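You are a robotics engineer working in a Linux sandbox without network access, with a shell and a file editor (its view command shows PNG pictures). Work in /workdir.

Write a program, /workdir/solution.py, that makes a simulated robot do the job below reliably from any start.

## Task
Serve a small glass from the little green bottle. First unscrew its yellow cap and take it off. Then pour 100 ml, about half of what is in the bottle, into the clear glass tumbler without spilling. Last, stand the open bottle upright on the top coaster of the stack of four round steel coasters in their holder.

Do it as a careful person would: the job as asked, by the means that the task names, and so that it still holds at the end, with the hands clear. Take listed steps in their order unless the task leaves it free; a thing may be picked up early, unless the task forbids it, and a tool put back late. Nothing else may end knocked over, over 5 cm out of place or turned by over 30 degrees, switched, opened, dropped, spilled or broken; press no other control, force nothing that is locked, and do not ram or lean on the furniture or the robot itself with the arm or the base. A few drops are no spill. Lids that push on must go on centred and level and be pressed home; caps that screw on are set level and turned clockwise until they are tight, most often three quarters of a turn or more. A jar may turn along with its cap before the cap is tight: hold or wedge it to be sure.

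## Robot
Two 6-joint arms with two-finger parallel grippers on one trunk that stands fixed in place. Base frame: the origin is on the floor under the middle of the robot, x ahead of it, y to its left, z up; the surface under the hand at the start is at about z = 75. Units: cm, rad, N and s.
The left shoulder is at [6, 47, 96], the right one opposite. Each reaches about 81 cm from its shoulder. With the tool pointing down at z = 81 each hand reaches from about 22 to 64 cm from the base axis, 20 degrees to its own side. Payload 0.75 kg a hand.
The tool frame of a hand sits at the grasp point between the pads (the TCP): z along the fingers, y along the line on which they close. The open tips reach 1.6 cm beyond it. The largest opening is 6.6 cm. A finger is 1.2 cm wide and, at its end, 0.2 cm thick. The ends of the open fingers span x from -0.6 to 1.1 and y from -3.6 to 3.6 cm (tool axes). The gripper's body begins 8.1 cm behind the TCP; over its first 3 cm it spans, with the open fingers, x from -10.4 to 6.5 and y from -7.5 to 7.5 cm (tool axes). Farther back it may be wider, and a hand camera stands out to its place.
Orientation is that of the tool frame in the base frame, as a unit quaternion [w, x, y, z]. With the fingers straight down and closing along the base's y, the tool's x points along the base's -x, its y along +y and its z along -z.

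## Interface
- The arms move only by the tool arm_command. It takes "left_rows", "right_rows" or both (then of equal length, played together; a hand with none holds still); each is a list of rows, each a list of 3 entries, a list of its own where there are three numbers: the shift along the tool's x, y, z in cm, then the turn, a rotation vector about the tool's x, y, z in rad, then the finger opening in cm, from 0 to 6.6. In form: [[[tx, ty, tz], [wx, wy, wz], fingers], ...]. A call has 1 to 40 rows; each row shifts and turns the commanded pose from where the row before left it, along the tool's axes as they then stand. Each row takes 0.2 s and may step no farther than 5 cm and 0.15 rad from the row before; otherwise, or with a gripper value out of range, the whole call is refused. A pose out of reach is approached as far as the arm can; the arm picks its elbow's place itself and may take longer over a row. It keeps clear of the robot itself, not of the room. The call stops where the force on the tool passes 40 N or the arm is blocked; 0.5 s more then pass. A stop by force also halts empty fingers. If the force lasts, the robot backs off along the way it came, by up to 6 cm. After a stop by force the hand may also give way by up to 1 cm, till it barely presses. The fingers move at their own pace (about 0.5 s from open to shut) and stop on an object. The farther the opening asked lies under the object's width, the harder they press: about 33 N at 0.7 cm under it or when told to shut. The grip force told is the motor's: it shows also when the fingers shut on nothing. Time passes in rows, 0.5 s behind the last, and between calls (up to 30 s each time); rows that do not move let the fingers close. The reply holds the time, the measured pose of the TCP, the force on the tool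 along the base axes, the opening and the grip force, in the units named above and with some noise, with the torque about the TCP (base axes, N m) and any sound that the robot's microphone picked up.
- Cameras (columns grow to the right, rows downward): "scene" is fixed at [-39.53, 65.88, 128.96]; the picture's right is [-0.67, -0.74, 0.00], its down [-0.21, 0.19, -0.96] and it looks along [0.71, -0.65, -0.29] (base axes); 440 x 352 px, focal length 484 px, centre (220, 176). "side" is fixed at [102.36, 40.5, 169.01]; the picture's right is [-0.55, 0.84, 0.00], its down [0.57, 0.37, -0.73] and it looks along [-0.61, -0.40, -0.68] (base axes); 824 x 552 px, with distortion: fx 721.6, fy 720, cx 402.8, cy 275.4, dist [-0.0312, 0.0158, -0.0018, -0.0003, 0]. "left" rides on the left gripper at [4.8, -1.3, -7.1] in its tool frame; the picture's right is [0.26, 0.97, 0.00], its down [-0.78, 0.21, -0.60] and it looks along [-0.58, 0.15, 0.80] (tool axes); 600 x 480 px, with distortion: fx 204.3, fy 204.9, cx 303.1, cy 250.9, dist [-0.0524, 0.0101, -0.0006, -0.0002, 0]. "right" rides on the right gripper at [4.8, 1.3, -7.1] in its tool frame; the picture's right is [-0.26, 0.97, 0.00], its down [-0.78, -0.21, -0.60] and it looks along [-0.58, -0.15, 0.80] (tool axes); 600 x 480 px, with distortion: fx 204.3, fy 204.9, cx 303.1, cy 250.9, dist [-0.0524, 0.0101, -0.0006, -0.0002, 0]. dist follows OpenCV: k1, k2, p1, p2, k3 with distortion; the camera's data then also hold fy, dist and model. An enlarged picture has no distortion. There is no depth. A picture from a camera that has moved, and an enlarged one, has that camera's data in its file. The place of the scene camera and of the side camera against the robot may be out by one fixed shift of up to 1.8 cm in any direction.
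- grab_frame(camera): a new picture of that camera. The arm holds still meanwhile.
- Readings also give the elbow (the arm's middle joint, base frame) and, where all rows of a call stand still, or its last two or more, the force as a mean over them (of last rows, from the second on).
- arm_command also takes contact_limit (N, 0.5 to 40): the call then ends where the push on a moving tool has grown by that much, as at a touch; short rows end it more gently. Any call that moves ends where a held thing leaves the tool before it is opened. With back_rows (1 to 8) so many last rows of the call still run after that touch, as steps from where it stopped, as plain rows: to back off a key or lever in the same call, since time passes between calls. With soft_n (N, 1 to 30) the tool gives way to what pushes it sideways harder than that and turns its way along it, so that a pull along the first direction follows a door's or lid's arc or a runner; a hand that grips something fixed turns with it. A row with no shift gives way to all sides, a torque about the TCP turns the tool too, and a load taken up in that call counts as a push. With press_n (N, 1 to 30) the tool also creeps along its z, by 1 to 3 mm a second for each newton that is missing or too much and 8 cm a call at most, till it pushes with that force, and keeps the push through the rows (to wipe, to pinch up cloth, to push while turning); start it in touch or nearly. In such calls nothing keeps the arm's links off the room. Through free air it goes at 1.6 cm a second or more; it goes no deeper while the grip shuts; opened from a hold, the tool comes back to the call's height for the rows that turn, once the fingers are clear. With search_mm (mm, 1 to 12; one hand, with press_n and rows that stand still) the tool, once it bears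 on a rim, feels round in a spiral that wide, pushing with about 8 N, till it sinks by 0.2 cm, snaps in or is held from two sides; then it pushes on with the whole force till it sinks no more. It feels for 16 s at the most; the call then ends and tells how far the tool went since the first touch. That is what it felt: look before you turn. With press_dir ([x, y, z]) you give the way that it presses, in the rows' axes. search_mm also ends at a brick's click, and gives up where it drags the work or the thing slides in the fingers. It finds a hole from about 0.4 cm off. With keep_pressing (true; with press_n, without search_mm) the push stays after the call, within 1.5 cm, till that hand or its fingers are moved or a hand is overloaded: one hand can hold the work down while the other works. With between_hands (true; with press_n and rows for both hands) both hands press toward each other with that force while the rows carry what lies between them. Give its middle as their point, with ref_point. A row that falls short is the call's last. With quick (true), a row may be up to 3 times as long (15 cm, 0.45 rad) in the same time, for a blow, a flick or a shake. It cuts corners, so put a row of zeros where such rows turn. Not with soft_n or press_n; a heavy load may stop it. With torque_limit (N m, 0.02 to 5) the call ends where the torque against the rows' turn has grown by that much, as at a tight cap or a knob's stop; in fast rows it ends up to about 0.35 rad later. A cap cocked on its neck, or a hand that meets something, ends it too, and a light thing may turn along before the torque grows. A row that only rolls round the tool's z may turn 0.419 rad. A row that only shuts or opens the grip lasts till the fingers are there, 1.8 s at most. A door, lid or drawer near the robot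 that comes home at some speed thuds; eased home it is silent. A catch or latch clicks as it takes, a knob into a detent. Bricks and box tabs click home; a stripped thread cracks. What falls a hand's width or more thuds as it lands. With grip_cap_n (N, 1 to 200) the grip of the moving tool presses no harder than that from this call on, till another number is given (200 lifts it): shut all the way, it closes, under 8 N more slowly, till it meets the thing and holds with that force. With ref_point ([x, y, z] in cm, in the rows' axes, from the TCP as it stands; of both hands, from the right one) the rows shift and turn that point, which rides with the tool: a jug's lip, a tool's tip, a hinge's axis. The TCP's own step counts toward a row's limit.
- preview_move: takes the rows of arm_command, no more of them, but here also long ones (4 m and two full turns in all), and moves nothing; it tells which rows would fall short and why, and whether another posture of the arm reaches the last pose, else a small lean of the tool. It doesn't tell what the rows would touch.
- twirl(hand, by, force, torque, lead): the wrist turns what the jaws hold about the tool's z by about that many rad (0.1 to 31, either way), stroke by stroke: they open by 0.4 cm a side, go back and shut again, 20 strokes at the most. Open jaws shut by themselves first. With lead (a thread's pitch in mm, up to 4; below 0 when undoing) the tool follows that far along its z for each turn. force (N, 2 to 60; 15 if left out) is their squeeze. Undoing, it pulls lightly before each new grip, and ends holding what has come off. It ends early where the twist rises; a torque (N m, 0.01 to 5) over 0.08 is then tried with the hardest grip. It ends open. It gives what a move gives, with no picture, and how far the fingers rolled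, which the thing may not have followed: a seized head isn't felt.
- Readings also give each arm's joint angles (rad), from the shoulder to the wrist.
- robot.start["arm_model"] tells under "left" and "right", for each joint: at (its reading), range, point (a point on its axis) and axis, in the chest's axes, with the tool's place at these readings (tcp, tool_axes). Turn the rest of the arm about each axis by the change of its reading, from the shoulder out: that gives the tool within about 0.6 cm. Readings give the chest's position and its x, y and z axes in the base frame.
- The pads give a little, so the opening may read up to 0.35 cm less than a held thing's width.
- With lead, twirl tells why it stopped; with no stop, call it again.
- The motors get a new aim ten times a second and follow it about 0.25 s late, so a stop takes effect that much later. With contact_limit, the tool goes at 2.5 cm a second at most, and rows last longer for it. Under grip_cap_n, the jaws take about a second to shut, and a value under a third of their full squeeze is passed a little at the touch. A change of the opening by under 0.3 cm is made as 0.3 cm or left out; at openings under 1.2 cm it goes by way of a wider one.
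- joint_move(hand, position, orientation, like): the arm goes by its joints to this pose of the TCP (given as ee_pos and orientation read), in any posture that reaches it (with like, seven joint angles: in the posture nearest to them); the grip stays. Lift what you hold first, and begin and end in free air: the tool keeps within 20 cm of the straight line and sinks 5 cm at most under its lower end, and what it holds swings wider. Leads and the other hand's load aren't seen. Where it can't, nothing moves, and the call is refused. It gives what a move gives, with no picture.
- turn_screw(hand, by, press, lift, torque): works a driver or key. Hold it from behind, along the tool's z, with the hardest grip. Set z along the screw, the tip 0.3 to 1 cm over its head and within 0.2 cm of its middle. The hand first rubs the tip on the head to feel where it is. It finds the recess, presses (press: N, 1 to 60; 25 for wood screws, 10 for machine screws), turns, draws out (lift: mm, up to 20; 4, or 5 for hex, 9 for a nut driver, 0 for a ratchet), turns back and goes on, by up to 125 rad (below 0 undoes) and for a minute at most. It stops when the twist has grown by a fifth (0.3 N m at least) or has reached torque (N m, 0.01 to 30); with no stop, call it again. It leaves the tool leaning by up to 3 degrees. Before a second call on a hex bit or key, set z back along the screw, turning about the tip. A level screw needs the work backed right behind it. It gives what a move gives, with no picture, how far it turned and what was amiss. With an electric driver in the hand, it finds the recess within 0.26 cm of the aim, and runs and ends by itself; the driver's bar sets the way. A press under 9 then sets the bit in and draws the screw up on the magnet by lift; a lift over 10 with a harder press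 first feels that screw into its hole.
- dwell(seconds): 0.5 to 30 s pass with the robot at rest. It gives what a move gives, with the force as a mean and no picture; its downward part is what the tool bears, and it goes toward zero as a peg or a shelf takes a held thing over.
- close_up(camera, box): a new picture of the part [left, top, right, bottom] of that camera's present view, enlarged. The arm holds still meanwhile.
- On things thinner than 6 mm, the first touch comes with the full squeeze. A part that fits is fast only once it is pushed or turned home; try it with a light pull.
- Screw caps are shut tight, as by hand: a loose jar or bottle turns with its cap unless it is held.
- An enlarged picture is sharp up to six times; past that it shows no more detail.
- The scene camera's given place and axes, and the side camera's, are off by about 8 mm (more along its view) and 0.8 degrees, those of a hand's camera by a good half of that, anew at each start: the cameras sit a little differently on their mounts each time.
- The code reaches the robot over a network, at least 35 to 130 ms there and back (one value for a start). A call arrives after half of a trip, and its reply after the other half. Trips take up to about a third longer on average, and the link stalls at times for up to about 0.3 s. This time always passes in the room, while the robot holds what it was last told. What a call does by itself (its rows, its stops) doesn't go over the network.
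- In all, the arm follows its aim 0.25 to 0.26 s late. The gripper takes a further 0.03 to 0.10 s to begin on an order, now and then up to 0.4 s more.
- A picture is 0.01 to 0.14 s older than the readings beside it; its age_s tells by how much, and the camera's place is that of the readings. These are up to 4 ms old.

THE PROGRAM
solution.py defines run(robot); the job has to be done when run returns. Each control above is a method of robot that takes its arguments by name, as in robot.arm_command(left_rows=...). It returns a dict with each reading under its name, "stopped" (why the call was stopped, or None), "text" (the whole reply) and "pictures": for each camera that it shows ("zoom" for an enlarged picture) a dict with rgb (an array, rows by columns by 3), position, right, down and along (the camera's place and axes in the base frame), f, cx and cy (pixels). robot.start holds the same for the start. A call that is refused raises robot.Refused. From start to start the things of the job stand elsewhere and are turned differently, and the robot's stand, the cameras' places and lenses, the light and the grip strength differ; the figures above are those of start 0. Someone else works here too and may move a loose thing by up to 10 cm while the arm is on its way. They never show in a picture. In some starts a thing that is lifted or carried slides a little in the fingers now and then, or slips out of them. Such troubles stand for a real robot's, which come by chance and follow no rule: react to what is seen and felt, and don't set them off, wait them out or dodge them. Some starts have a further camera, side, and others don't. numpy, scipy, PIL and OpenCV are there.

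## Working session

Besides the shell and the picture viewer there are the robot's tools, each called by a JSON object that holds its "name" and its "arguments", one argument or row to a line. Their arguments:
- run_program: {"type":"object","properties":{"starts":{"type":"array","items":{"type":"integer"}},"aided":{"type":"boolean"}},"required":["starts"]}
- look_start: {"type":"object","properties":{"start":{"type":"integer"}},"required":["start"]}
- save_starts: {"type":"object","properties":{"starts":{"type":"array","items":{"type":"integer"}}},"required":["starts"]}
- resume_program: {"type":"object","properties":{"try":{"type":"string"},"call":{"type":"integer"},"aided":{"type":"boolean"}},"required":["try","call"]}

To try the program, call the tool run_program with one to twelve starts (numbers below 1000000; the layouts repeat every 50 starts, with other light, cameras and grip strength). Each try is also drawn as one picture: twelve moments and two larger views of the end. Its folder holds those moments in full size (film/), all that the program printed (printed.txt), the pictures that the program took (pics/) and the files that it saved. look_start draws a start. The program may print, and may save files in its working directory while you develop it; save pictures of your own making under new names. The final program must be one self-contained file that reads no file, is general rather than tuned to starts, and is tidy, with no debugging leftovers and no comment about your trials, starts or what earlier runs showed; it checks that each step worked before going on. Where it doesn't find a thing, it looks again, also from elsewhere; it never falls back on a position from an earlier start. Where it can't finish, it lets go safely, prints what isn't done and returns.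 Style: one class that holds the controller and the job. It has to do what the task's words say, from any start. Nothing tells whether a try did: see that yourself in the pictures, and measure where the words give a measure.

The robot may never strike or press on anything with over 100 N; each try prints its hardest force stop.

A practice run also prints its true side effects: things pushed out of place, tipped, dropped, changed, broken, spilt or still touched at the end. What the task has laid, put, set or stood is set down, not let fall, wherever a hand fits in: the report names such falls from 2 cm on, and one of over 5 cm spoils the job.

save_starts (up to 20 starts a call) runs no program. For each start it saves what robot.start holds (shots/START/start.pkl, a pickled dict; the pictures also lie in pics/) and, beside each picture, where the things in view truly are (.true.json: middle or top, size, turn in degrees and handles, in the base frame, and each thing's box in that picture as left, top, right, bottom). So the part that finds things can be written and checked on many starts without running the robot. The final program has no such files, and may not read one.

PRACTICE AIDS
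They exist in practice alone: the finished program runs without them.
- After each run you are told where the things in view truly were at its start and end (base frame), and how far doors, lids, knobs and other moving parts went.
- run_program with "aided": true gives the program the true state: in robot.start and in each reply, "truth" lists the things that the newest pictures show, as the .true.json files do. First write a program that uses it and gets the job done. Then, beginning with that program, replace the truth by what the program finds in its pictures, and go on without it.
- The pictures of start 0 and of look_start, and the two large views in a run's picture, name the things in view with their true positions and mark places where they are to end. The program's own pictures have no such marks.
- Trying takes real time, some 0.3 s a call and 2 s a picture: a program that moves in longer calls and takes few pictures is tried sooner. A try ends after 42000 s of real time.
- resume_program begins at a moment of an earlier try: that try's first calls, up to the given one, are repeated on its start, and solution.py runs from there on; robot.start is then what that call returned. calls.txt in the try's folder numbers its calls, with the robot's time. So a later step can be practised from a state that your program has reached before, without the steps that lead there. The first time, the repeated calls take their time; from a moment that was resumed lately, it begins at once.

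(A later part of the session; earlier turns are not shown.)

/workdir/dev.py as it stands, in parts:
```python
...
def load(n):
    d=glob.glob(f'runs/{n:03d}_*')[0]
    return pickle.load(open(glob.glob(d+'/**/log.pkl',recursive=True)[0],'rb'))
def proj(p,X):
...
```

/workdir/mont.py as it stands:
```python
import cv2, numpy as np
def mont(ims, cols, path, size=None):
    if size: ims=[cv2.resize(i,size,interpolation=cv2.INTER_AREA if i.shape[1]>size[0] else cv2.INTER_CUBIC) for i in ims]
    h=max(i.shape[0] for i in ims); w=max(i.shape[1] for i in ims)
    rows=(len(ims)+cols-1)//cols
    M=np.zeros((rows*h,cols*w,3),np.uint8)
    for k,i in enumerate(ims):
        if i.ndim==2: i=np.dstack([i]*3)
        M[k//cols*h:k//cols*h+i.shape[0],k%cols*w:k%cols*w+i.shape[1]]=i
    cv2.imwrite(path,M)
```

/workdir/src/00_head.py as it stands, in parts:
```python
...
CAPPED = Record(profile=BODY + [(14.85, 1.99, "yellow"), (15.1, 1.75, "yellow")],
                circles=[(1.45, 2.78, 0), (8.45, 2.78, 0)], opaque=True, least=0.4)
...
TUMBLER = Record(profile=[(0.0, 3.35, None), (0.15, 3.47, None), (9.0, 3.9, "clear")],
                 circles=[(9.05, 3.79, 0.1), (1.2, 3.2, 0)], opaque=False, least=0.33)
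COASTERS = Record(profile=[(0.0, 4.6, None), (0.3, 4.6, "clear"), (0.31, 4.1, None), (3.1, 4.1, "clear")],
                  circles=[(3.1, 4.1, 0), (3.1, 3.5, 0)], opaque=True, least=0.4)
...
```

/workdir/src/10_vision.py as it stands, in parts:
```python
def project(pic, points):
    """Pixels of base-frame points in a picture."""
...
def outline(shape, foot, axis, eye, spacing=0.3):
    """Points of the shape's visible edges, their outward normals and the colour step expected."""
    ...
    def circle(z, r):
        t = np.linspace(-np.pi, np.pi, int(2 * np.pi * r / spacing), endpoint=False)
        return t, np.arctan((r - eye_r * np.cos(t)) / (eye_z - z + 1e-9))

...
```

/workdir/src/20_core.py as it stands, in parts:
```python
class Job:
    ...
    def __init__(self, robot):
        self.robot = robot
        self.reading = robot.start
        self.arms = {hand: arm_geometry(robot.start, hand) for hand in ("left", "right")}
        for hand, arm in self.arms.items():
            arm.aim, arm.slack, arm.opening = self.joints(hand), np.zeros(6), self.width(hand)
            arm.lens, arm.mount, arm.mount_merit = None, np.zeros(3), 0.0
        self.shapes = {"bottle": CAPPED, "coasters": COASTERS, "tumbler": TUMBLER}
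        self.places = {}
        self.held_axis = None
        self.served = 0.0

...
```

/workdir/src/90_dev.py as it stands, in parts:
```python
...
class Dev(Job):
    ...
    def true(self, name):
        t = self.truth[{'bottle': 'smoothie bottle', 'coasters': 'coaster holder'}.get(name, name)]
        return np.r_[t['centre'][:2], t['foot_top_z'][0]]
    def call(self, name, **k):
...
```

{"name": "run_program", "arguments": {
  "starts": [0,2,4,9,12,16,23,25],
  "aided": true
}}

```text
start 0: the program ran to its end; ended at 33 s after 36 calls; force stops 0; side effects: none; picture: runs/010_start0/film.png
truly, at the start (base frame, cm): smoothie bottle middle [49.3, 3.4, 82.4], turned 49.0 degrees; tumbler middle [44.4, -10.3, 79.6], turned 45.0 degrees; steel coaster middle [46.0, 14.0, 77.7], turned -90.0 degrees; lid middle [49.3, 3.4, 89.4], turned 49.0 degrees; paper tissue middle [27.3, 37.5, 87.3], its own corners [[26.3, 39.9, 81.0], [28.1, 34.9, 81.0], [28.4, 34.6, 93.5], [26.4, 40.6, 93.5]], 5% lying open; steel coaster middle [46.0, 14.0, 77.0], turned -90.0 degrees; steel coaster middle [46.0, 14.0, 76.3], turned -90.0 degrees; steel coaster middle [46.0, 14.0, 75.6], turned -90.0 degrees; coaster holder middle [46.0, 14.0, 76.8], turned -90.0 degrees; tissue box middle [27.2, 37.5, 81.4], turned -70.0 degrees; marble paperweight middle [63.5, 21.9, 78.6], turned -80.0 degrees
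truly, at the end (base frame, cm): smoothie bottle middle [49.3, 3.4, 82.4], turned 49.0 degrees; tumbler middle [44.4, -10.3, 79.6], turned 45.0 degrees; steel coaster middle [46.0, 14.0, 77.7], turned -90.0 degrees; lid middle [49.3, 3.4, 89.4], turned 49.0 degrees; paper tissue middle [27.3, 37.5, 87.3], its own corners [[26.3, 39.9, 81.0], [28.1, 34.9, 81.0], [28.4, 34.6, 93.5], [26.4, 40.6, 93.5]], 5% lying open; steel coaster middle [46.0, 14.0, 77.0], turned -90.0 degrees; steel coaster middle [46.0, 14.0, 76.3], turned -90.0 degrees; steel coaster middle [46.0, 14.0, 75.6], turned -90.0 degrees; coaster holder middle [46.0, 14.0, 76.8], turned -90.0 degrees; tissue box middle [27.2, 37.5, 81.4], turned -70.0 degrees; marble paperweight middle [63.5, 21.9, 78.6], turned -80.0 degrees; near keyboard ctrl key middle [76.3, 1.2, 76.9], slid to -0.0 (shut 0.0, open 0.4); near keyboard caps key middle [76.7, 5.1, 77.0], slid to -0.0 (shut 0.0, open 0.4); near keyboard accent key middle [75.9, 8.8, 77.1], slid to -0.0 (shut 0.0, open 0.4); near keyboard tab key middle [76.4, 6.9, 77.0], slid to -0.0 (shut 0.0, open 0.4); near keyboard shift key middle [77.2, 3.2, 76.9], slid to -0.0 (shut 0.0, open 0.4)
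truly, parts that move: near keyboard ctrl key slides from 0 (shut) to 4 (open) mm: -0 at the start, -0 to -0 on the way, -0 at the end; near keyboard shift key slides from 0 (shut) to 4 (open) mm: -0 at the start, -0 to -0 on the way, -0 at the end; near keyboard caps key slides from 0 (shut) to 4 (open) mm: -0 at the start, -0 to -0 on the way, -0 at the end; near keyboard tab key slides from 0 (shut) to 4 (open) mm: -0 at the start, -0 to -0 on the way, -0 at the end; near keyboard fn key slides from 0 (shut) to 4 (open) mm: -0 at the start, -0 to -0 on the way, -0 at the end; near keyboard alt key slides from 0 (shut) to 4 (open) mm: -0 at the start, -0 to -0 on the way, -0 at the end; near keyboard accent key slides from 0 (shut) to 4 (open) mm: -0 at the start, -0 to -0 on the way, -0 at the end
[0.0 w1 p1] left [-0.09 -0.21 -0.03] 0.67
[0.0 w2 p2] right [-0.55 -0.32  0.44] 0.29
[3.2 w5 p2] left [-0.05 -0.06 -0.23] [ 0.14  0.06 -0.11]
[3.2 w6 p3] left [-0.14 -0.22 -0.01] 0.79
[8.8 w17 p11] right [ 0.07  0.1  -0.06] [-0.02 -0.04 -0.07]
[8.8 w18 p12] right [-0.84 -0.14  1.06] 0.8
[12.9 w26 p20] [ 50.7  -27.19  92.01] [ 0.18  0.46  1.8   1.35  0.64 -2.23]
[19.2 w34 p20] arrive [ 0.29  0.08 -0.12] [1.2, 0.0, 4.5]
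[20.8 w36 p20] settled [0.03 0.07 0.07] [ 0.18 -0.29  0.13]
[23.1 w40 p22] [42.16 -2.23 95.43] [ 1.06  0.65  1.28 -0.78  0.76  0.73]
[30.5 w47 p22] arrive [-0.09  0.41  0.97] [2.3, 4.1, 6.0]
[31.3 w48 p22] settled [-0.13  0.02 -0.18] [0.22 0.1  0.28]

start 2: the program ran to its end; ended at 31 s after 36 calls; force stops 0; side effects: none; picture: runs/010_start2/film.png
truly, at the start (base frame, cm): smoothie bottle middle [38.2, 6.9, 82.4], turned -119.0 degrees; tumbler middle [59.0, 5.8, 79.6], turned 152.0 degrees; steel coaster middle [46.0, 19.0, 77.7], turned -90.0 degrees; lid middle [38.2, 6.9, 89.4], turned -119.0 degrees; paper tissue middle [27.3, 42.5, 87.3], its own corners [[26.3, 44.9, 81.0], [28.1, 39.9, 81.0], [28.4, 39.6, 93.5], [26.4, 45.6, 93.5]], 5% lying open; steel coaster middle [46.0, 19.0, 77.0], turned -90.0 degrees; steel coaster middle [46.0, 19.0, 76.3], turned -90.0 degrees; steel coaster middle [46.0, 19.0, 75.6], turned -90.0 degrees; coaster holder middle [46.0, 19.0, 76.8], turned -90.0 degrees; tissue box middle [27.2, 42.5, 81.4], turned -70.0 degrees
truly, at the end (base frame, cm): smoothie bottle middle [38.2, 6.9, 82.4], turned -119.0 degrees; tumbler middle [59.0, 5.8, 79.6], turned 152.0 degrees; steel coaster middle [46.0, 19.0, 77.7], turned -90.0 degrees; lid middle [38.2, 6.9, 89.4], turned -119.0 degrees; steel coaster middle [46.0, 19.0, 77.0], turned -90.0 degrees; paper tissue middle [27.3, 42.5, 87.3], its own corners [[26.3, 44.9, 81.0], [28.1, 39.9, 81.0], [28.4, 39.6, 93.5], [26.4, 45.6, 93.5]], 5% lying open; steel coaster middle [46.0, 19.0, 76.3], turned -90.0 degrees; steel coaster middle [46.0, 19.0, 75.6], turned -90.0 degrees; coaster holder middle [46.0, 19.0, 76.8], turned -90.0 degrees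; tissue box middle [27.2, 42.5, 81.4], turned -70.0 degrees; marble paperweight middle [67.7, 21.0, 78.6], turned -80.0 degrees
truly, parts that move: near keyboard ctrl key slides from 0 (shut) to 4 (open) mm: -0 at the start, -0 to -0 on the way, -0 at the end; near keyboard shift key slides from 0 (shut) to 4 (open) mm: -0 at the start, -0 to -0 on the way, -0 at the end; near keyboard fn key slides from 0 (shut) to 4 (open) mm: -0 at the start, -0 to -0 on the way, -0 at the end; near keyboard caps key slides from 0 (shut) to 4 (open) mm: -0 at the start, -0 to -0 on the way, -0 at the end; near keyboard tab key slides from 0 (shut) to 4 (open) mm: -0 at the start, -0 to -0 on the way, -0 at the end; near keyboard alt key slides from 0 (shut) to 4 (open) mm: -0 at the start, -0 to -0 on the way, -0 at the end; near keyboard z key slides from 0 (shut) to 4 (open) mm: -0 at the start, -0 to -0 on the way, -0 at the end; near keyboard a key slides from 0 (shut) to 4 (open) mm: -0 at the start, -0 to -0 on the way, -0 at the end
[0.0 w1 p1] left [ 0.13 -0.59 -0.02] 0.67
[0.0 w2 p2] right [0.29 0.03 0.18] 0.63
[3.0 w6 p2] left [ 0.18  0.   -0.3 ] [ 0.19 -0.09 -0.08]
[3.0 w7 p3] left [ 0.16 -0.62 -0.09] 0.7
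[8.9 w19 p11] right [-0.16  0.07 -0.07] [0.29 0.34 0.14]
[8.9 w20 p12] right [0.22 0.12 0.25] 0.73
[12.9 w32 p20] [ 65.24 -11.05  92.  ] [ 0.42  1.05  0.77  0.79  0.67 -1.4 ]
[18.1 w38 p20] arrive [-0.3   0.53 -0.79] [4.8, 2.6, 5.4]
[19.9 w40 p20] settled [-0.05 -0.13 -0.01] [0.14 0.05 0.  ]
[22.0 w44 p22] [42.2  2.8 95.4] [ 1.11  0.8   1.02 -0.73  0.87  0.67]
[27.5 w51 p22] arrive [-0.07  0.53  1.68] [1.1, 3.8, 6.6]
[28.5 w52 p22] settled [-0.1  -0.08 -0.13] [-0.15  0.22  0.1 ]

start 4: the program ran to its end; ended at 33 s after 37 calls; force stops 0; side effects: none; picture: runs/010_start4/film.png
truly, at the start (base frame, cm): smoothie bottle middle [35.6, -3.4, 82.4], turned 47.0 degrees; tumbler middle [46.5, 4.4, 79.6], turned 167.0 degrees; steel coaster middle [46.0, 19.0, 77.7], turned -90.0 degrees; lid middle [35.6, -3.4, 89.4], turned 47.0 degrees; steel coaster middle [46.0, 19.0, 77.0], turned -90.0 degrees; steel coaster middle [46.0, 19.0, 76.3], turned -90.0 degrees; steel coaster middle [46.0, 19.0, 75.6], turned -90.0 degrees; paper tissue middle [27.3, 42.5, 87.3], its own corners [[26.3, 44.9, 81.0], [28.1, 39.9, 81.0], [28.4, 39.6, 93.5], [26.4, 45.6, 93.5]], 5% lying open; coaster holder middle [46.0, 19.0, 76.8], turned -90.0 degrees; tissue box middle [27.2, 42.5, 81.4], turned -70.0 degrees; marble paperweight middle [63.5, 11.9, 78.6], turned -80.0 degrees
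truly, at the end (base frame, cm): smoothie bottle middle [35.6, -3.4, 82.4], turned 47.0 degrees; tumbler middle [46.5, 4.4, 79.6], turned 167.0 degrees; steel coaster middle [46.0, 19.0, 77.7], turned -90.0 degrees; lid middle [35.6, -3.4, 89.4], turned 47.0 degrees; steel coaster middle [46.0, 19.0, 77.0], turned -90.0 degrees; paper tissue middle [27.3, 42.5, 87.3], its own corners [[26.3, 44.9, 81.0], [28.1, 39.9, 81.0], [28.4, 39.6, 93.5], [26.4, 45.6, 93.5]], 5% lying open; steel coaster middle [46.0, 19.0, 76.3], turned -90.0 degrees; steel coaster middle [46.0, 19.0, 75.6], turned -90.0 degrees; coaster holder middle [46.0, 19.0, 76.8], turned -90.0 degrees; marble paperweight middle [63.5, 11.9, 78.6], turned -80.0 degrees; tissue box middle [27.2, 42.5, 81.4], turned -70.0 degrees; near keyboard escape key middle [75.9, 1.3, 77.2], slid to -0.0 (shut 0.0, open 0.4); near keyboard accent key middle [75.9, -1.2, 77.1], slid to -0.0 (shut 0.0, open 0.4); near keyboard tab key middle [76.4, -3.1, 77.0], slid to -0.0 (shut 0.0, open 0.4); near keyboard caps key middle [76.7, -4.9, 77.0], slid to -0.0 (shut 0.0, open 0.4); near keyboard one key middle [77.8, -1.1, 77.1], slid to -0.0 (shut 0.0, open 0.4)
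truly, parts that move: near keyboard ctrl key slides from 0 (shut) to 4 (open) mm: -0 at the start, -0 to -0 on the way, -0 at the end; near keyboard caps key slides from 0 (shut) to 4 (open) mm: -0 at the start, -0 to -0 on the way, -0 at the end; near keyboard shift key slides from 0 (shut) to 4 (open) mm: -0 at the start, -0 to -0 on the way, -0 at the end; near keyboard tab key slides from 0 (shut) to 4 (open) mm: -0 at the start, -0 to -0 on the way, -0 at the end; near keyboard space key slides from 0 (shut) to 4 (open) mm: -0 at the start, -0 to -0 on the way, -0 at the end; near keyboard accent key slides from 0 (shut) to 4 (open) mm: -0 at the start, -0 to -0 on the way, -0 at the end; near keyboard fn key slides from 0 (shut) to 4 (open) mm: -0 at the start, -0 to -0 on the way, -0 at the end; near keyboard escape key slides from 0 (shut) to 4 (open) mm: -0 at the start, -0 to -0 on the way, -0 at the end
[0.0 w1 p1] left [ 0.21 -0.19 -0.24] 0.63
[0.0 w2 p2] right [0.79 0.03 0.04] 0.56
[3.2 w6 p2] left [ 0.   0.  -0.2] [ 0.13  0.07 -0.02]
[3.2 w7 p3] left [ 0.2  -0.17 -0.23] 0.64
[9.2 w19 p11] right [ 0.22 -0.08 -0.22] [-0.35 -0.21  0.14]
[9.2 w20 p12] right [ 0.75 -0.01  0.25] 0.51
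[13.3 w31 p20] [ 52.89 -12.5   92.04] [ 0.5   0.65  1.48  1.2   0.42 -1.85]
[18.7 w37 p20] arrive [ 0.    0.17 -0.05] [3.8, 1.9, 5.9]
[21.1 w40 p20] settled [-0.04 -0.02 -0.15] [ 0.06 -0.03  0.23]
[23.6 w44 p22] [42.23  2.69 95.43] [ 1.11  0.8   1.02 -0.73  0.87  0.67]
[29.9 w51 p22] arrive [0.29 0.31 1.57] [1.5, 3.6, 6.6]
[30.9 w52 p22] settled [-0.11 -0.1  -0.  ] [-0.33  0.32  0.1 ]

start 9: the program ran to its end; ended at 32 s after 36 calls; force stops 0; side effects: none; picture: runs/010_start9/film.png
truly, at the start (base frame, cm): smoothie bottle middle [45.8, -2.5, 82.4], turned -137.0 degrees; tumbler middle [57.3, -2.2, 79.6], turned 113.0 degrees; steel coaster middle [46.0, 14.0, 77.7], turned -90.0 degrees; paper tissue middle [27.3, 37.5, 87.3], its own corners [[26.3, 39.9, 81.0], [28.1, 34.9, 81.0], [28.4, 34.6, 93.5], [26.4, 40.6, 93.5]], 5% lying open; lid middle [45.8, -2.5, 89.4], turned -137.0 degrees; steel coaster middle [46.0, 14.0, 77.0], turned -90.0 degrees; steel coaster middle [46.0, 14.0, 76.3], turned -90.0 degrees; steel coaster middle [46.0, 14.0, 75.6], turned -90.0 degrees; coaster holder middle [46.0, 14.0, 76.8], turned -90.0 degrees; tissue box middle [27.2, 37.5, 81.4], turned -70.0 degrees; marble paperweight middle [57.1, 16.0, 78.6], turned -80.0 degrees; potted ivy middle [37.0, 58.2, 84.1], turned -90.0 degrees
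truly, at the end (base frame, cm): smoothie bottle middle [45.8, -2.5, 82.4], turned -137.0 degrees; tumbler middle [57.3, -2.2, 79.6], turned 113.0 degrees; steel coaster middle [46.0, 14.0, 77.7], turned -90.0 degrees; lid middle [45.8, -2.5, 89.4], turned -137.0 degrees; paper tissue middle [27.3, 37.5, 87.3], its own corners [[26.3, 39.9, 81.0], [28.1, 34.9, 81.0], [28.4, 34.6, 93.5], [26.4, 40.6, 93.5]], 5% lying open; steel coaster middle [46.0, 14.0, 77.0], turned -90.0 degrees; steel coaster middle [46.0, 14.0, 76.3], turned -90.0 degrees; steel coaster middle [46.0, 14.0, 75.6], turned -90.0 degrees; coaster holder middle [46.0, 14.0, 76.8], turned -90.0 degrees; marble paperweight middle [57.1, 16.0, 78.6], turned -80.0 degrees; tissue box middle [27.2, 37.5, 81.4], turned -70.0 degrees; near keyboard ctrl key middle [69.9, -4.7, 76.9], slid to -0.0 (shut 0.0, open 0.4); near keyboard accent key middle [69.5, 2.9, 77.1], slid to -0.0 (shut 0.0, open 0.4); near keyboard tab key middle [70.0, 1.0, 77.0], slid to -0.0 (shut 0.0, open 0.4); near keyboard caps key middle [70.3, -0.8, 77.0], slid to -0.0 (shut 0.0, open 0.4); near keyboard escape key middle [69.5, 5.4, 77.2], slid to -0.0 (shut 0.0, open 0.4)
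truly, parts that move: near keyboard ctrl key slides from 0 (shut) to 4 (open) mm: -0 at the start, -0 to -0 on the way, -0 at the end; near keyboard fn key slides from 0 (shut) to 4 (open) mm: -0 at the start, -0 to -0 on the way, -0 at the end; near keyboard shift key slides from 0 (shut) to 4 (open) mm: -0 at the start, -0 to -0 on the way, -0 at the end; near keyboard alt key slides from 0 (shut) to 4 (open) mm: -0 at the start, -0 to -0 on the way, -0 at the end; near keyboard z key slides from 0 (shut) to 4 (open) mm: -0 at the start, -0 to -0 on the way, -0 at the end; near keyboard caps key slides from 0 (shut) to 4 (open) mm: -0 at the start, -0 to -0 on the way, -0 at the end; near keyboard x key slides from 0 (shut) to 4 (open) mm: -0 at the start, -0 to -0 on the way, -0 at the end; near keyboard a key slides from 0 (shut) to 4 (open) mm: -0 at the start, -0 to -0 on the way, -0 at the end
[0.0 w1 p1] left [-0.56 -0.25  0.03] 0.66
[0.0 w2 p2] right [ 0.01  0.62 -0.55] 0.6
[3.4 w6 p2] left [ 0.22 -0.01 -0.27] [ 0.29 -0.14 -0.09]
[3.4 w7 p3] left [-0.5  -0.23 -0.01] 0.7
[9.2 w18 p11] right [ 0.05  0.01 -0.18] [-0.24 -0.15  0.04]
[9.2 w19 p12] right [-0.29  0.33  0.17] 0.54
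[13.6 w28 p20] [ 63.62 -19.03  92.02] [ 0.29  0.88  1.08  0.99  0.67 -1.71]
[18.8 w34 p20] arrive [ 0.09 -0.06 -0.32] [-2.5, -0.9, 4.4]
[20.3 w36 p20] settled [ 0.01  0.02 -0.04] [-0.1   0.05 -0.14]
[22.5 w40 p22] [42.24 -2.18 95.44] [ 1.06  0.65  1.28 -0.78  0.76  0.72]
[28.9 w47 p22] arrive [0.23 0.4  1.9 ] [1.4, 1.8, 5.8]
[30.0 w48 p22] settled [-0.   -0.03 -0.17] [0.06 0.36 0.7 ]

start 12: the program crashed; ended at 0 s after 3 calls; force stops 0; side effects: none; picture: runs/010_start12/film.png
truly, at the start (base frame, cm): smoothie bottle middle [46.2, 1.8, 82.4], turned -152.0 degrees; tumbler middle [59.7, -7.1, 79.6], turned 90.0 degrees; steel coaster middle [46.0, 14.0, 77.7], turned -90.0 degrees; lid middle [46.2, 1.8, 89.4], turned -152.0 degrees; paper tissue middle [27.3, 37.5, 87.3], its own corners [[26.3, 39.9, 81.0], [28.1, 34.9, 81.0], [28.4, 34.6, 93.5], [26.4, 40.6, 93.5]], 5% lying open; steel coaster middle [46.0, 14.0, 77.0], turned -90.0 degrees; steel coaster middle [46.0, 14.0, 76.3], turned -90.0 degrees; steel coaster middle [46.0, 14.0, 75.6], turned -90.0 degrees; coaster holder middle [46.0, 14.0, 76.8], turned -90.0 degrees; tissue box middle [27.2, 37.5, 81.4], turned -70.0 degrees; marble paperweight middle [63.5, 19.0, 78.6], turned -80.0 degrees; potted ivy middle [37.0, 58.2, 84.1], turned -90.0 degrees
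truly, at the end (base frame, cm): smoothie bottle middle [46.2, 1.8, 82.4], turned -152.0 degrees; tumbler middle [59.7, -7.1, 79.6], turned 90.0 degrees; steel coaster middle [46.0, 14.0, 77.7], turned -90.0 degrees; lid middle [46.2, 1.8, 89.4], turned -152.0 degrees; paper tissue middle [27.3, 37.5, 87.3], its own corners [[26.3, 39.9, 81.0], [28.1, 34.9, 81.0], [28.4, 34.6, 93.5], [26.4, 40.6, 93.5]], 5% lying open; steel coaster middle [46.0, 14.0, 77.0], turned -90.0 degrees; steel coaster middle [46.0, 14.0, 76.3], turned -90.0 degrees; steel coaster middle [46.0, 14.0, 75.6], turned -90.0 degrees; coaster holder middle [46.0, 14.0, 76.8], turned -90.0 degrees; tissue box middle [27.2, 37.5, 81.4], turned -70.0 degrees; marble paperweight middle [63.5, 19.0, 78.6], turned -80.0 degrees; potted ivy middle [37.0, 58.2, 84.1], turned -90.0 degrees
[0.0 w1 p1] left [ 0.51 -0.05  0.15] 0.77
[0.0 w2 p2] right [ 0.63 -0.22  0.01] 0.66
Traceback (most recent call last):
  File "solution.py", line 517, in run
    p=np.array(p,float); R=c.radial(h,p,deg(80)); c.go(h,(p,R)); c.say(h,c.position(h)-p,np.degrees(rotvec(c.pose(h)[1]@R.T)))
                                                  ~~~~^^^^^^^^^
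  File "solution.py", line 415, in go
    if self.follow(hand, way):
       ~~~~~~~~~~~^^^^^^^^^^^
  File "solution.py", line 400, in follow
    return self.send(hand, aims)
           ~~~~~~~~~^^^^^^^^^^^^
  File "solution.py", line 384, in send
    reply = self.call("arm_command", **{hand + "_rows": rows[first:first + 40]})
  File "solution.py", line 496, in call
    r = super().call(name, **k); self.note(r)
  File "solution.py", line 345, in call
    reply = getattr(self.robot, name)(**arguments)
Refused: 6.61 is not a number from 0 to 6.6

start 16: the program ran to its end; ended at 33 s after 37 calls; force stops 0; side effects: none; picture: runs/010_start16/film.png
truly, at the start (base frame, cm): smoothie bottle middle [36.8, 5.6, 82.4], turned -85.0 degrees; tumbler middle [48.4, 3.2, 79.6], turned -33.0 degrees; steel coaster middle [46.0, 19.0, 77.7], turned -90.0 degrees; lid middle [36.8, 5.6, 89.4], turned -85.0 degrees; paper tissue middle [27.3, 42.5, 87.3], its own corners [[26.3, 44.9, 81.0], [28.1, 39.9, 81.0], [28.5, 39.6, 93.5], [26.4, 45.6, 93.5]], 5% lying open; tissue box middle [27.2, 42.5, 81.4], turned -70.0 degrees; steel coaster middle [46.0, 19.0, 77.0], turned -90.0 degrees; steel coaster middle [46.0, 19.0, 76.3], turned -90.0 degrees; steel coaster middle [46.0, 19.0, 75.6], turned -90.0 degrees; coaster holder middle [46.0, 19.0, 76.8], turned -90.0 degrees
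truly, at the end (base frame, cm): smoothie bottle middle [36.8, 5.6, 82.4], turned -85.0 degrees; tumbler middle [48.4, 3.2, 79.6], turned -33.0 degrees; steel coaster middle [46.0, 19.0, 77.7], turned -90.0 degrees; lid middle [36.8, 5.6, 89.4], turned -85.0 degrees; paper tissue middle [27.3, 42.5, 87.3], its own corners [[26.3, 44.9, 81.0], [28.1, 39.9, 81.0], [28.5, 39.6, 93.5], [26.4, 45.6, 93.5]], 5% lying open; steel coaster middle [46.0, 19.0, 77.0], turned -90.0 degrees; steel coaster middle [46.0, 19.0, 76.3], turned -90.0 degrees; steel coaster middle [46.0, 19.0, 75.6], turned -90.0 degrees; coaster holder middle [46.0, 19.0, 76.8], turned -90.0 degrees; marble paperweight middle [63.5, 17.3, 78.6], turned -80.0 degrees; tissue box middle [27.2, 42.5, 81.4], turned -70.0 degrees; near keyboard accent key middle [75.9, 4.2, 77.1], slid to -0.0 (shut 0.0, open 0.4); near keyboard escape key middle [75.9, 6.7, 77.2], slid to -0.0 (shut 0.0, open 0.4); near keyboard tab key middle [76.4, 2.3, 77.0], slid to -0.0 (shut 0.0, open 0.4); near keyboard caps key middle [76.7, 0.4, 77.0], slid to -0.0 (shut 0.0, open 0.4); near keyboard ctrl key middle [76.3, -3.4, 76.9], slid to -0.0 (shut 0.0, open 0.4)
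truly, parts that move: near keyboard ctrl key slides from 0 (shut) to 4 (open) mm: -0 at the start, -0 to -0 on the way, -0 at the end; near keyboard shift key slides from 0 (shut) to 4 (open) mm: -0 at the start, -0 to -0 on the way, -0 at the end; near keyboard caps key slides from 0 (shut) to 4 (open) mm: -0 at the start, -0 to -0 on the way, -0 at the end; near keyboard tab key slides from 0 (shut) to 4 (open) mm: -0 at the start, -0 to -0 on the way, -0 at the end; near keyboard accent key slides from 0 (shut) to 4 (open) mm: -0 at the start, -0 to -0 on the way, -0 at the end; near keyboard escape key slides from 0 (shut) to 4 (open) mm: -0 at the start, -0 to -0 on the way, -0 at the end; near keyboard fn key slides from 0 (shut) to 4 (open) mm: -0 at the start, -0 to -0 on the way, -0 at the end; near keyboard alt key slides from 0 (shut) to 4 (open) mm: -0 at the start, -0 to -0 on the way, -0 at the end
[0.0 w1 p1] left [-0.47  0.37  0.17] 0.53
[0.0 w2 p2] right [-0.34 -0.08 -0.03] 0.73
[3.1 w5 p2] left [ 0.21  0.02 -0.23] [0.48 0.29 0.19]
[3.1 w6 p3] left [-0.45  0.4   0.18] 0.45
[9.2 w16 p11] right [ 0.14 -0.15 -0.02] [ 0.07 -0.25 -0.07]
[9.2 w17 p12] right [-0.37 -0.03  0.12] 0.73
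[13.5 w27 p20] [ 54.77 -13.71  91.98] [ 0.46  0.68  1.43  1.17  0.46 -1.83]
[18.9 w33 p20] arrive [ 0.02  0.22 -0.2 ] [3.1, 0.3, 5.5]
[21.2 w36 p20] settled [0.01 0.05 0.18] [ 0.5  -0.24 -0.22]
[23.7 w40 p22] [42.19  2.73 95.41] [ 1.11  0.8   1.03 -0.73  0.87  0.67]
[30.0 w47 p22] arrive [0.18 0.5  1.73] [0.9, 3.2, 6.9]
[31.0 w49 p22] settled [-0.1  -0.18 -0.12] [-0.19  0.36  0.05]

start 23: the program ran to its end; ended at 36 s after 37 calls; force stops 0; side effects: none; picture: runs/010_start23/film.png
truly, at the start (base frame, cm): smoothie bottle middle [33.4, -1.0, 82.4], turned -100.0 degrees; tumbler middle [50.4, -11.5, 79.6], turned -76.0 degrees; steel coaster middle [46.0, 14.0, 77.7], turned -90.0 degrees; lid middle [33.4, -1.0, 89.4], turned -100.0 degrees; paper tissue middle [27.3, 37.5, 87.3], its own corners [[26.3, 39.9, 81.0], [28.1, 34.9, 81.0], [28.4, 34.6, 93.5], [26.4, 40.6, 93.5]], 5% lying open; steel coaster middle [46.0, 14.0, 77.0], turned -90.0 degrees; steel coaster middle [46.0, 14.0, 76.3], turned -90.0 degrees; steel coaster middle [46.0, 14.0, 75.6], turned -90.0 degrees; coaster holder middle [46.0, 14.0, 76.8], turned -90.0 degrees; tissue box middle [27.2, 37.5, 81.4], turned -70.0 degrees; marble paperweight middle [58.8, 16.0, 78.6], turned -80.0 degrees; potted ivy middle [37.0, 58.2, 84.1], turned -90.0 degrees
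truly, at the end (base frame, cm): smoothie bottle middle [33.4, -1.0, 82.4], turned -100.0 degrees; tumbler middle [50.4, -11.5, 79.6], turned -76.0 degrees; steel coaster middle [46.0, 14.0, 77.7], turned -90.0 degrees; lid middle [33.4, -1.0, 89.4], turned -100.0 degrees; paper tissue middle [27.3, 37.5, 87.3], its own corners [[26.3, 39.9, 81.0], [28.1, 34.9, 81.0], [28.4, 34.6, 93.5], [26.4, 40.6, 93.5]], 5% lying open; steel coaster middle [46.0, 14.0, 77.0], turned -90.0 degrees; steel coaster middle [46.0, 14.0, 76.3], turned -90.0 degrees; steel coaster middle [46.0, 14.0, 75.6], turned -90.0 degrees; coaster holder middle [46.0, 14.0, 76.8], turned -90.0 degrees; marble paperweight middle [58.8, 16.0, 78.6], turned -80.0 degrees; tissue box middle [27.2, 37.5, 81.4], turned -70.0 degrees; near keyboard accent key middle [71.2, 2.9, 77.1], slid to -0.0 (shut 0.0, open 0.4); near keyboard ctrl key middle [71.6, -4.7, 76.9], slid to -0.0 (shut 0.0, open 0.4); near keyboard tab key middle [71.7, 1.0, 77.0], slid to -0.0 (shut 0.0, open 0.4); near keyboard escape key middle [71.2, 5.4, 77.2], slid to -0.0 (shut 0.0, open 0.4); near keyboard caps key middle [72.0, -0.8, 77.0], slid to -0.0 (shut 0.0, open 0.4)
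truly, parts that move: near keyboard ctrl key slides from 0 (shut) to 4 (open) mm: -0 at the start, -0 to -0 on the way, -0 at the end; near keyboard fn key slides from 0 (shut) to 4 (open) mm: -0 at the start, -0 to -0 on the way, -0 at the end; near keyboard shift key slides from 0 (shut) to 4 (open) mm: -0 at the start, -0 to -0 on the way, -0 at the end; near keyboard caps key slides from 0 (shut) to 4 (open) mm: -0 at the start, -0 to -0 on the way, -0 at the end; near keyboard tab key slides from 0 (shut) to 4 (open) mm: -0 at the start, -0 to -0 on the way, -0 at the end; near keyboard space key slides from 0 (shut) to 4 (open) mm: -0 at the start, -0 to -0 on the way, -0 at the end; near keyboard escape key slides from 0 (shut) to 4 (open) mm: -0 at the start, -0 to -0 on the way, -0 at the end; near keyboard function one key slides from 0 (shut) to 4 (open) mm: -0 at the start, -0 to -0 on the way, -0 at the end
[0.0 w1 p1] left [-0.71  0.39  0.51] 0.78
[0.0 w2 p2] right [-0.21  0.38  0.09] 0.63
[3.2 w5 p2] left [ 0.04  0.   -0.15] [ 0.34 -0.02  0.05]
[3.2 w6 p3] left [-0.68  0.36  0.41] 0.73
[9.4 w17 p11] right [-0.11  0.09 -0.16] [ 0.19  0.31 -0.05]
[9.4 w18 p12] right [-0.35  0.32  0.31] 0.59
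[14.3 w28 p20] [ 56.73 -28.31  92.07] [ 0.13  0.62  1.54  1.21  0.71 -2.1 ]
[20.4 w35 p20] arrive [ 0.33 -0.13  0.05] [4.4, -0.9, 5.3]
[23.0 w38 p20] settled [-0.13 -0.05 -0.13] [0.35 0.58 0.02]
[25.3 w42 p22] [42.25 -2.19 95.4 ] [ 1.06  0.66  1.28 -0.78  0.76  0.72]
[32.5 w50 p22] arrive [0.06 0.43 1.45] [1.0, 3.2, 6.5]
[33.6 w51 p22] settled [-0.1   0.03 -0.01] [0.03 0.07 0.43]

start 25: the program ran to its end; ended at 34 s after 38 calls; force stops 0; side effects: none; picture: runs/010_start25/film.png
truly, at the start (base frame, cm): smoothie bottle middle [42.2, -6.5, 82.4], turned -54.0 degrees; tumbler middle [57.4, -10.9, 79.6], turned 151.0 degrees; steel coaster middle [46.0, 14.0, 77.7], turned -90.0 degrees; lid middle [42.2, -6.5, 89.4], turned -54.0 degrees; steel coaster middle [46.0, 14.0, 77.0], turned -90.0 degrees; steel coaster middle [46.0, 14.0, 76.3], turned -90.0 degrees; steel coaster middle [46.0, 14.0, 75.6], turned -90.0 degrees; coaster holder middle [46.0, 14.0, 76.8], turned -90.0 degrees; paper tissue middle [27.3, 37.5, 87.3], its own corners [[26.3, 39.9, 81.0], [28.1, 34.9, 81.0], [28.4, 34.6, 93.5], [26.4, 40.6, 93.5]], 5% lying open; tissue box middle [27.2, 37.5, 81.4], turned -70.0 degrees
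truly, at the end (base frame, cm): smoothie bottle middle [42.2, -6.5, 82.4], turned -54.0 degrees; tumbler middle [57.4, -10.9, 79.6], turned 151.0 degrees; steel coaster middle [46.0, 14.0, 77.7], turned -90.0 degrees; lid middle [42.2, -6.5, 89.4], turned -54.0 degrees; paper tissue middle [27.3, 37.5, 87.3], its own corners [[26.3, 39.9, 81.0], [28.1, 34.9, 81.0], [28.4, 34.6, 93.5], [26.4, 40.6, 93.5]], 5% lying open; steel coaster middle [46.0, 14.0, 77.0], turned -90.0 degrees; steel coaster middle [46.0, 14.0, 76.3], turned -90.0 degrees; steel coaster middle [46.0, 14.0, 75.6], turned -90.0 degrees; coaster holder middle [46.0, 14.0, 76.8], turned -90.0 degrees; tissue box middle [27.2, 37.5, 81.4], turned -70.0 degrees; marble paperweight middle [68.8, 16.0, 78.6], turned -80.0 degrees; potted ivy middle [37.0, 58.2, 84.1], turned -90.0 degrees
truly, parts that move: near keyboard ctrl key slides from 0 (shut) to 4 (open) mm: -0 at the start, -0 to -0 on the way, -0 at the end; near keyboard fn key slides from 0 (shut) to 4 (open) mm: -0 at the start, -0 to -0 on the way, -0 at the end; near keyboard shift key slides from 0 (shut) to 4 (open) mm: -0 at the start, -0 to -0 on the way, -0 at the end; near keyboard alt key slides from 0 (shut) to 4 (open) mm: -0 at the start, -0 to -0 on the way, -0 at the end; near keyboard caps key slides from 0 (shut) to 4 (open) mm: -0 at the start, -0 to -0 on the way, -0 at the end; near keyboard z key slides from 0 (shut) to 4 (open) mm: -0 at the start, -0 to -0 on the way, -0 at the end; near keyboard tab key slides from 0 (shut) to 4 (open) mm: -0 at the start, -0 to -0 on the way, -0 at the end; near keyboard a key slides from 0 (shut) to 4 (open) mm: -0 at the start, -0 to -0 on the way, -0 at the end
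[0.0 w1 p1] left [ 0.28 -0.2   0.34] 0.55
[0.0 w2 p2] right [-0.07 -0.07  0.97] 0.75
[3.9 w7 p2] left [-0.07 -0.02 -0.03] [-0.52  0.27 -0.16]
[3.9 w8 p3] left [ 0.39 -0.32  0.12] 0.59
[9.3 w20 p11] right [-0.01  0.04 -0.12] [-0.27  0.22 -0.1 ]
[9.3 w21 p12] right [-0.19 -0.01  1.06] 0.77
[13.6 w33 p20] [ 63.7  -27.73  91.99] [ 0.12  0.82  1.18  1.06  0.78 -1.9 ]
[19.1 w39 p20] arrive [ 0.06 -0.04 -0.5 ] [2.6, -0.4, 6.4]
[21.5 w42 p20] settled [ 0.05 -0.01  0.04] [ 0.27 -0.3  -0.03]
[23.6 w46 p22] [42.2  -2.21 95.45] [ 1.06  0.65  1.28 -0.78  0.76  0.73]
[30.4 w54 p22] arrive [-0.15  0.09  1.49] [1.3, 1.8, 6.0]
[32.1 w56 p22] settled [-0.06 -0.04 -0.15] [-0.3   0.27 -0.23]
```

```bash
cd /workdir && cat > vt.py <<'E'
import pickle, glob, time, sys, numpy as np, cv2
from mont import mont
for f in sorted(glob.glob('src/[01]*.py')): exec(open(f).read())
np.set_printoptions(suppress=True,linewidth=200,precision=2)
def load(run,start):
    L=pickle.load(open(f'runs/{run:03d}_start{start}/log.pkl','rb'))
    for e in L: e['pic']['rgb']=cv2.imdecode(e['pic']['rgb'],1)
    return L
def starts(run): return sorted(int(d.split('start')[1]) for d in glob.glob(f'runs/{run:03d}_start*') if glob.glob(d+'/log.pkl'))
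def image(pic): return (255*(pic['rgb'][:,:,::-1]/255)**0.75).astype(np.uint8).copy()
def draw(pic,shape,fit,im=None,col=(255,255,0)):
    if im is None: im=image(pic)
    P,N,S=outline(shape,fit.foot,fit.axis,pic['position'])
    for u,v in project(pic,P):
        if 1<=u<im.shape[1]-2 and 1<=v<im.shape[0]-2: cv2.circle(im,(int(round(u)),int(round(v))),1,col,-1)
    return im
def label(im,t,s=0.66,flip=True):
    im=cv2.resize(im[::-1,::-1] if flip else im,None,fx=s,fy=s,interpolation=cv2.INTER_AREA); cv2.putText(im,t,(3,14),0,0.5,(255,255,0),1); return im
TN={'bottle':'smoothie bottle','coasters':'coaster holder','tumbler':'tumbler'}
SH={'bottle':CAPPED,'coasters':COASTERS,'tumbler':TUMBLER}
def true(e,n): t=e['truth'][TN.get(n,n)]; return np.r_[t['centre'][:2],t['foot_top_z'][0]]
E
cat > pics.py <<'E'
from vt import *
L=load(int(sys.argv[1]),int(sys.argv[2]))
if len(sys.argv)==3: print(' '.join(f"{j}:{e['hand'][0]}{'z' if e['box'] else ''}:{e['tag']}" for j,e in enumerate(L))); sys.exit()
mont([label(image(L[j]['pic']),f"{j} {L[j]['hand']} {L[j]['tag']} t{L[j]['t']}",float(sys.argv[5]) if len(sys.argv)>5 else 0.66) for j in eval(sys.argv[3]) if j<len(L)],int(sys.argv[4]) if len(sys.argv)>4 else 4,'v/h.png')
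E
sed -i 's/arm.aim, arm.slack, arm.opening = self.joints(hand), np.zeros(6), self.width(hand)/arm.aim, arm.slack, arm.opening = self.joints(hand), np.zeros(6), OPEN/' src/20_core.py
python3 pics.py 10 4 "[2,3,4,7,8,9,10,11,12,13,17,18,19,20,21,22,23]" 5 0.6
```

```text
(no output)
```

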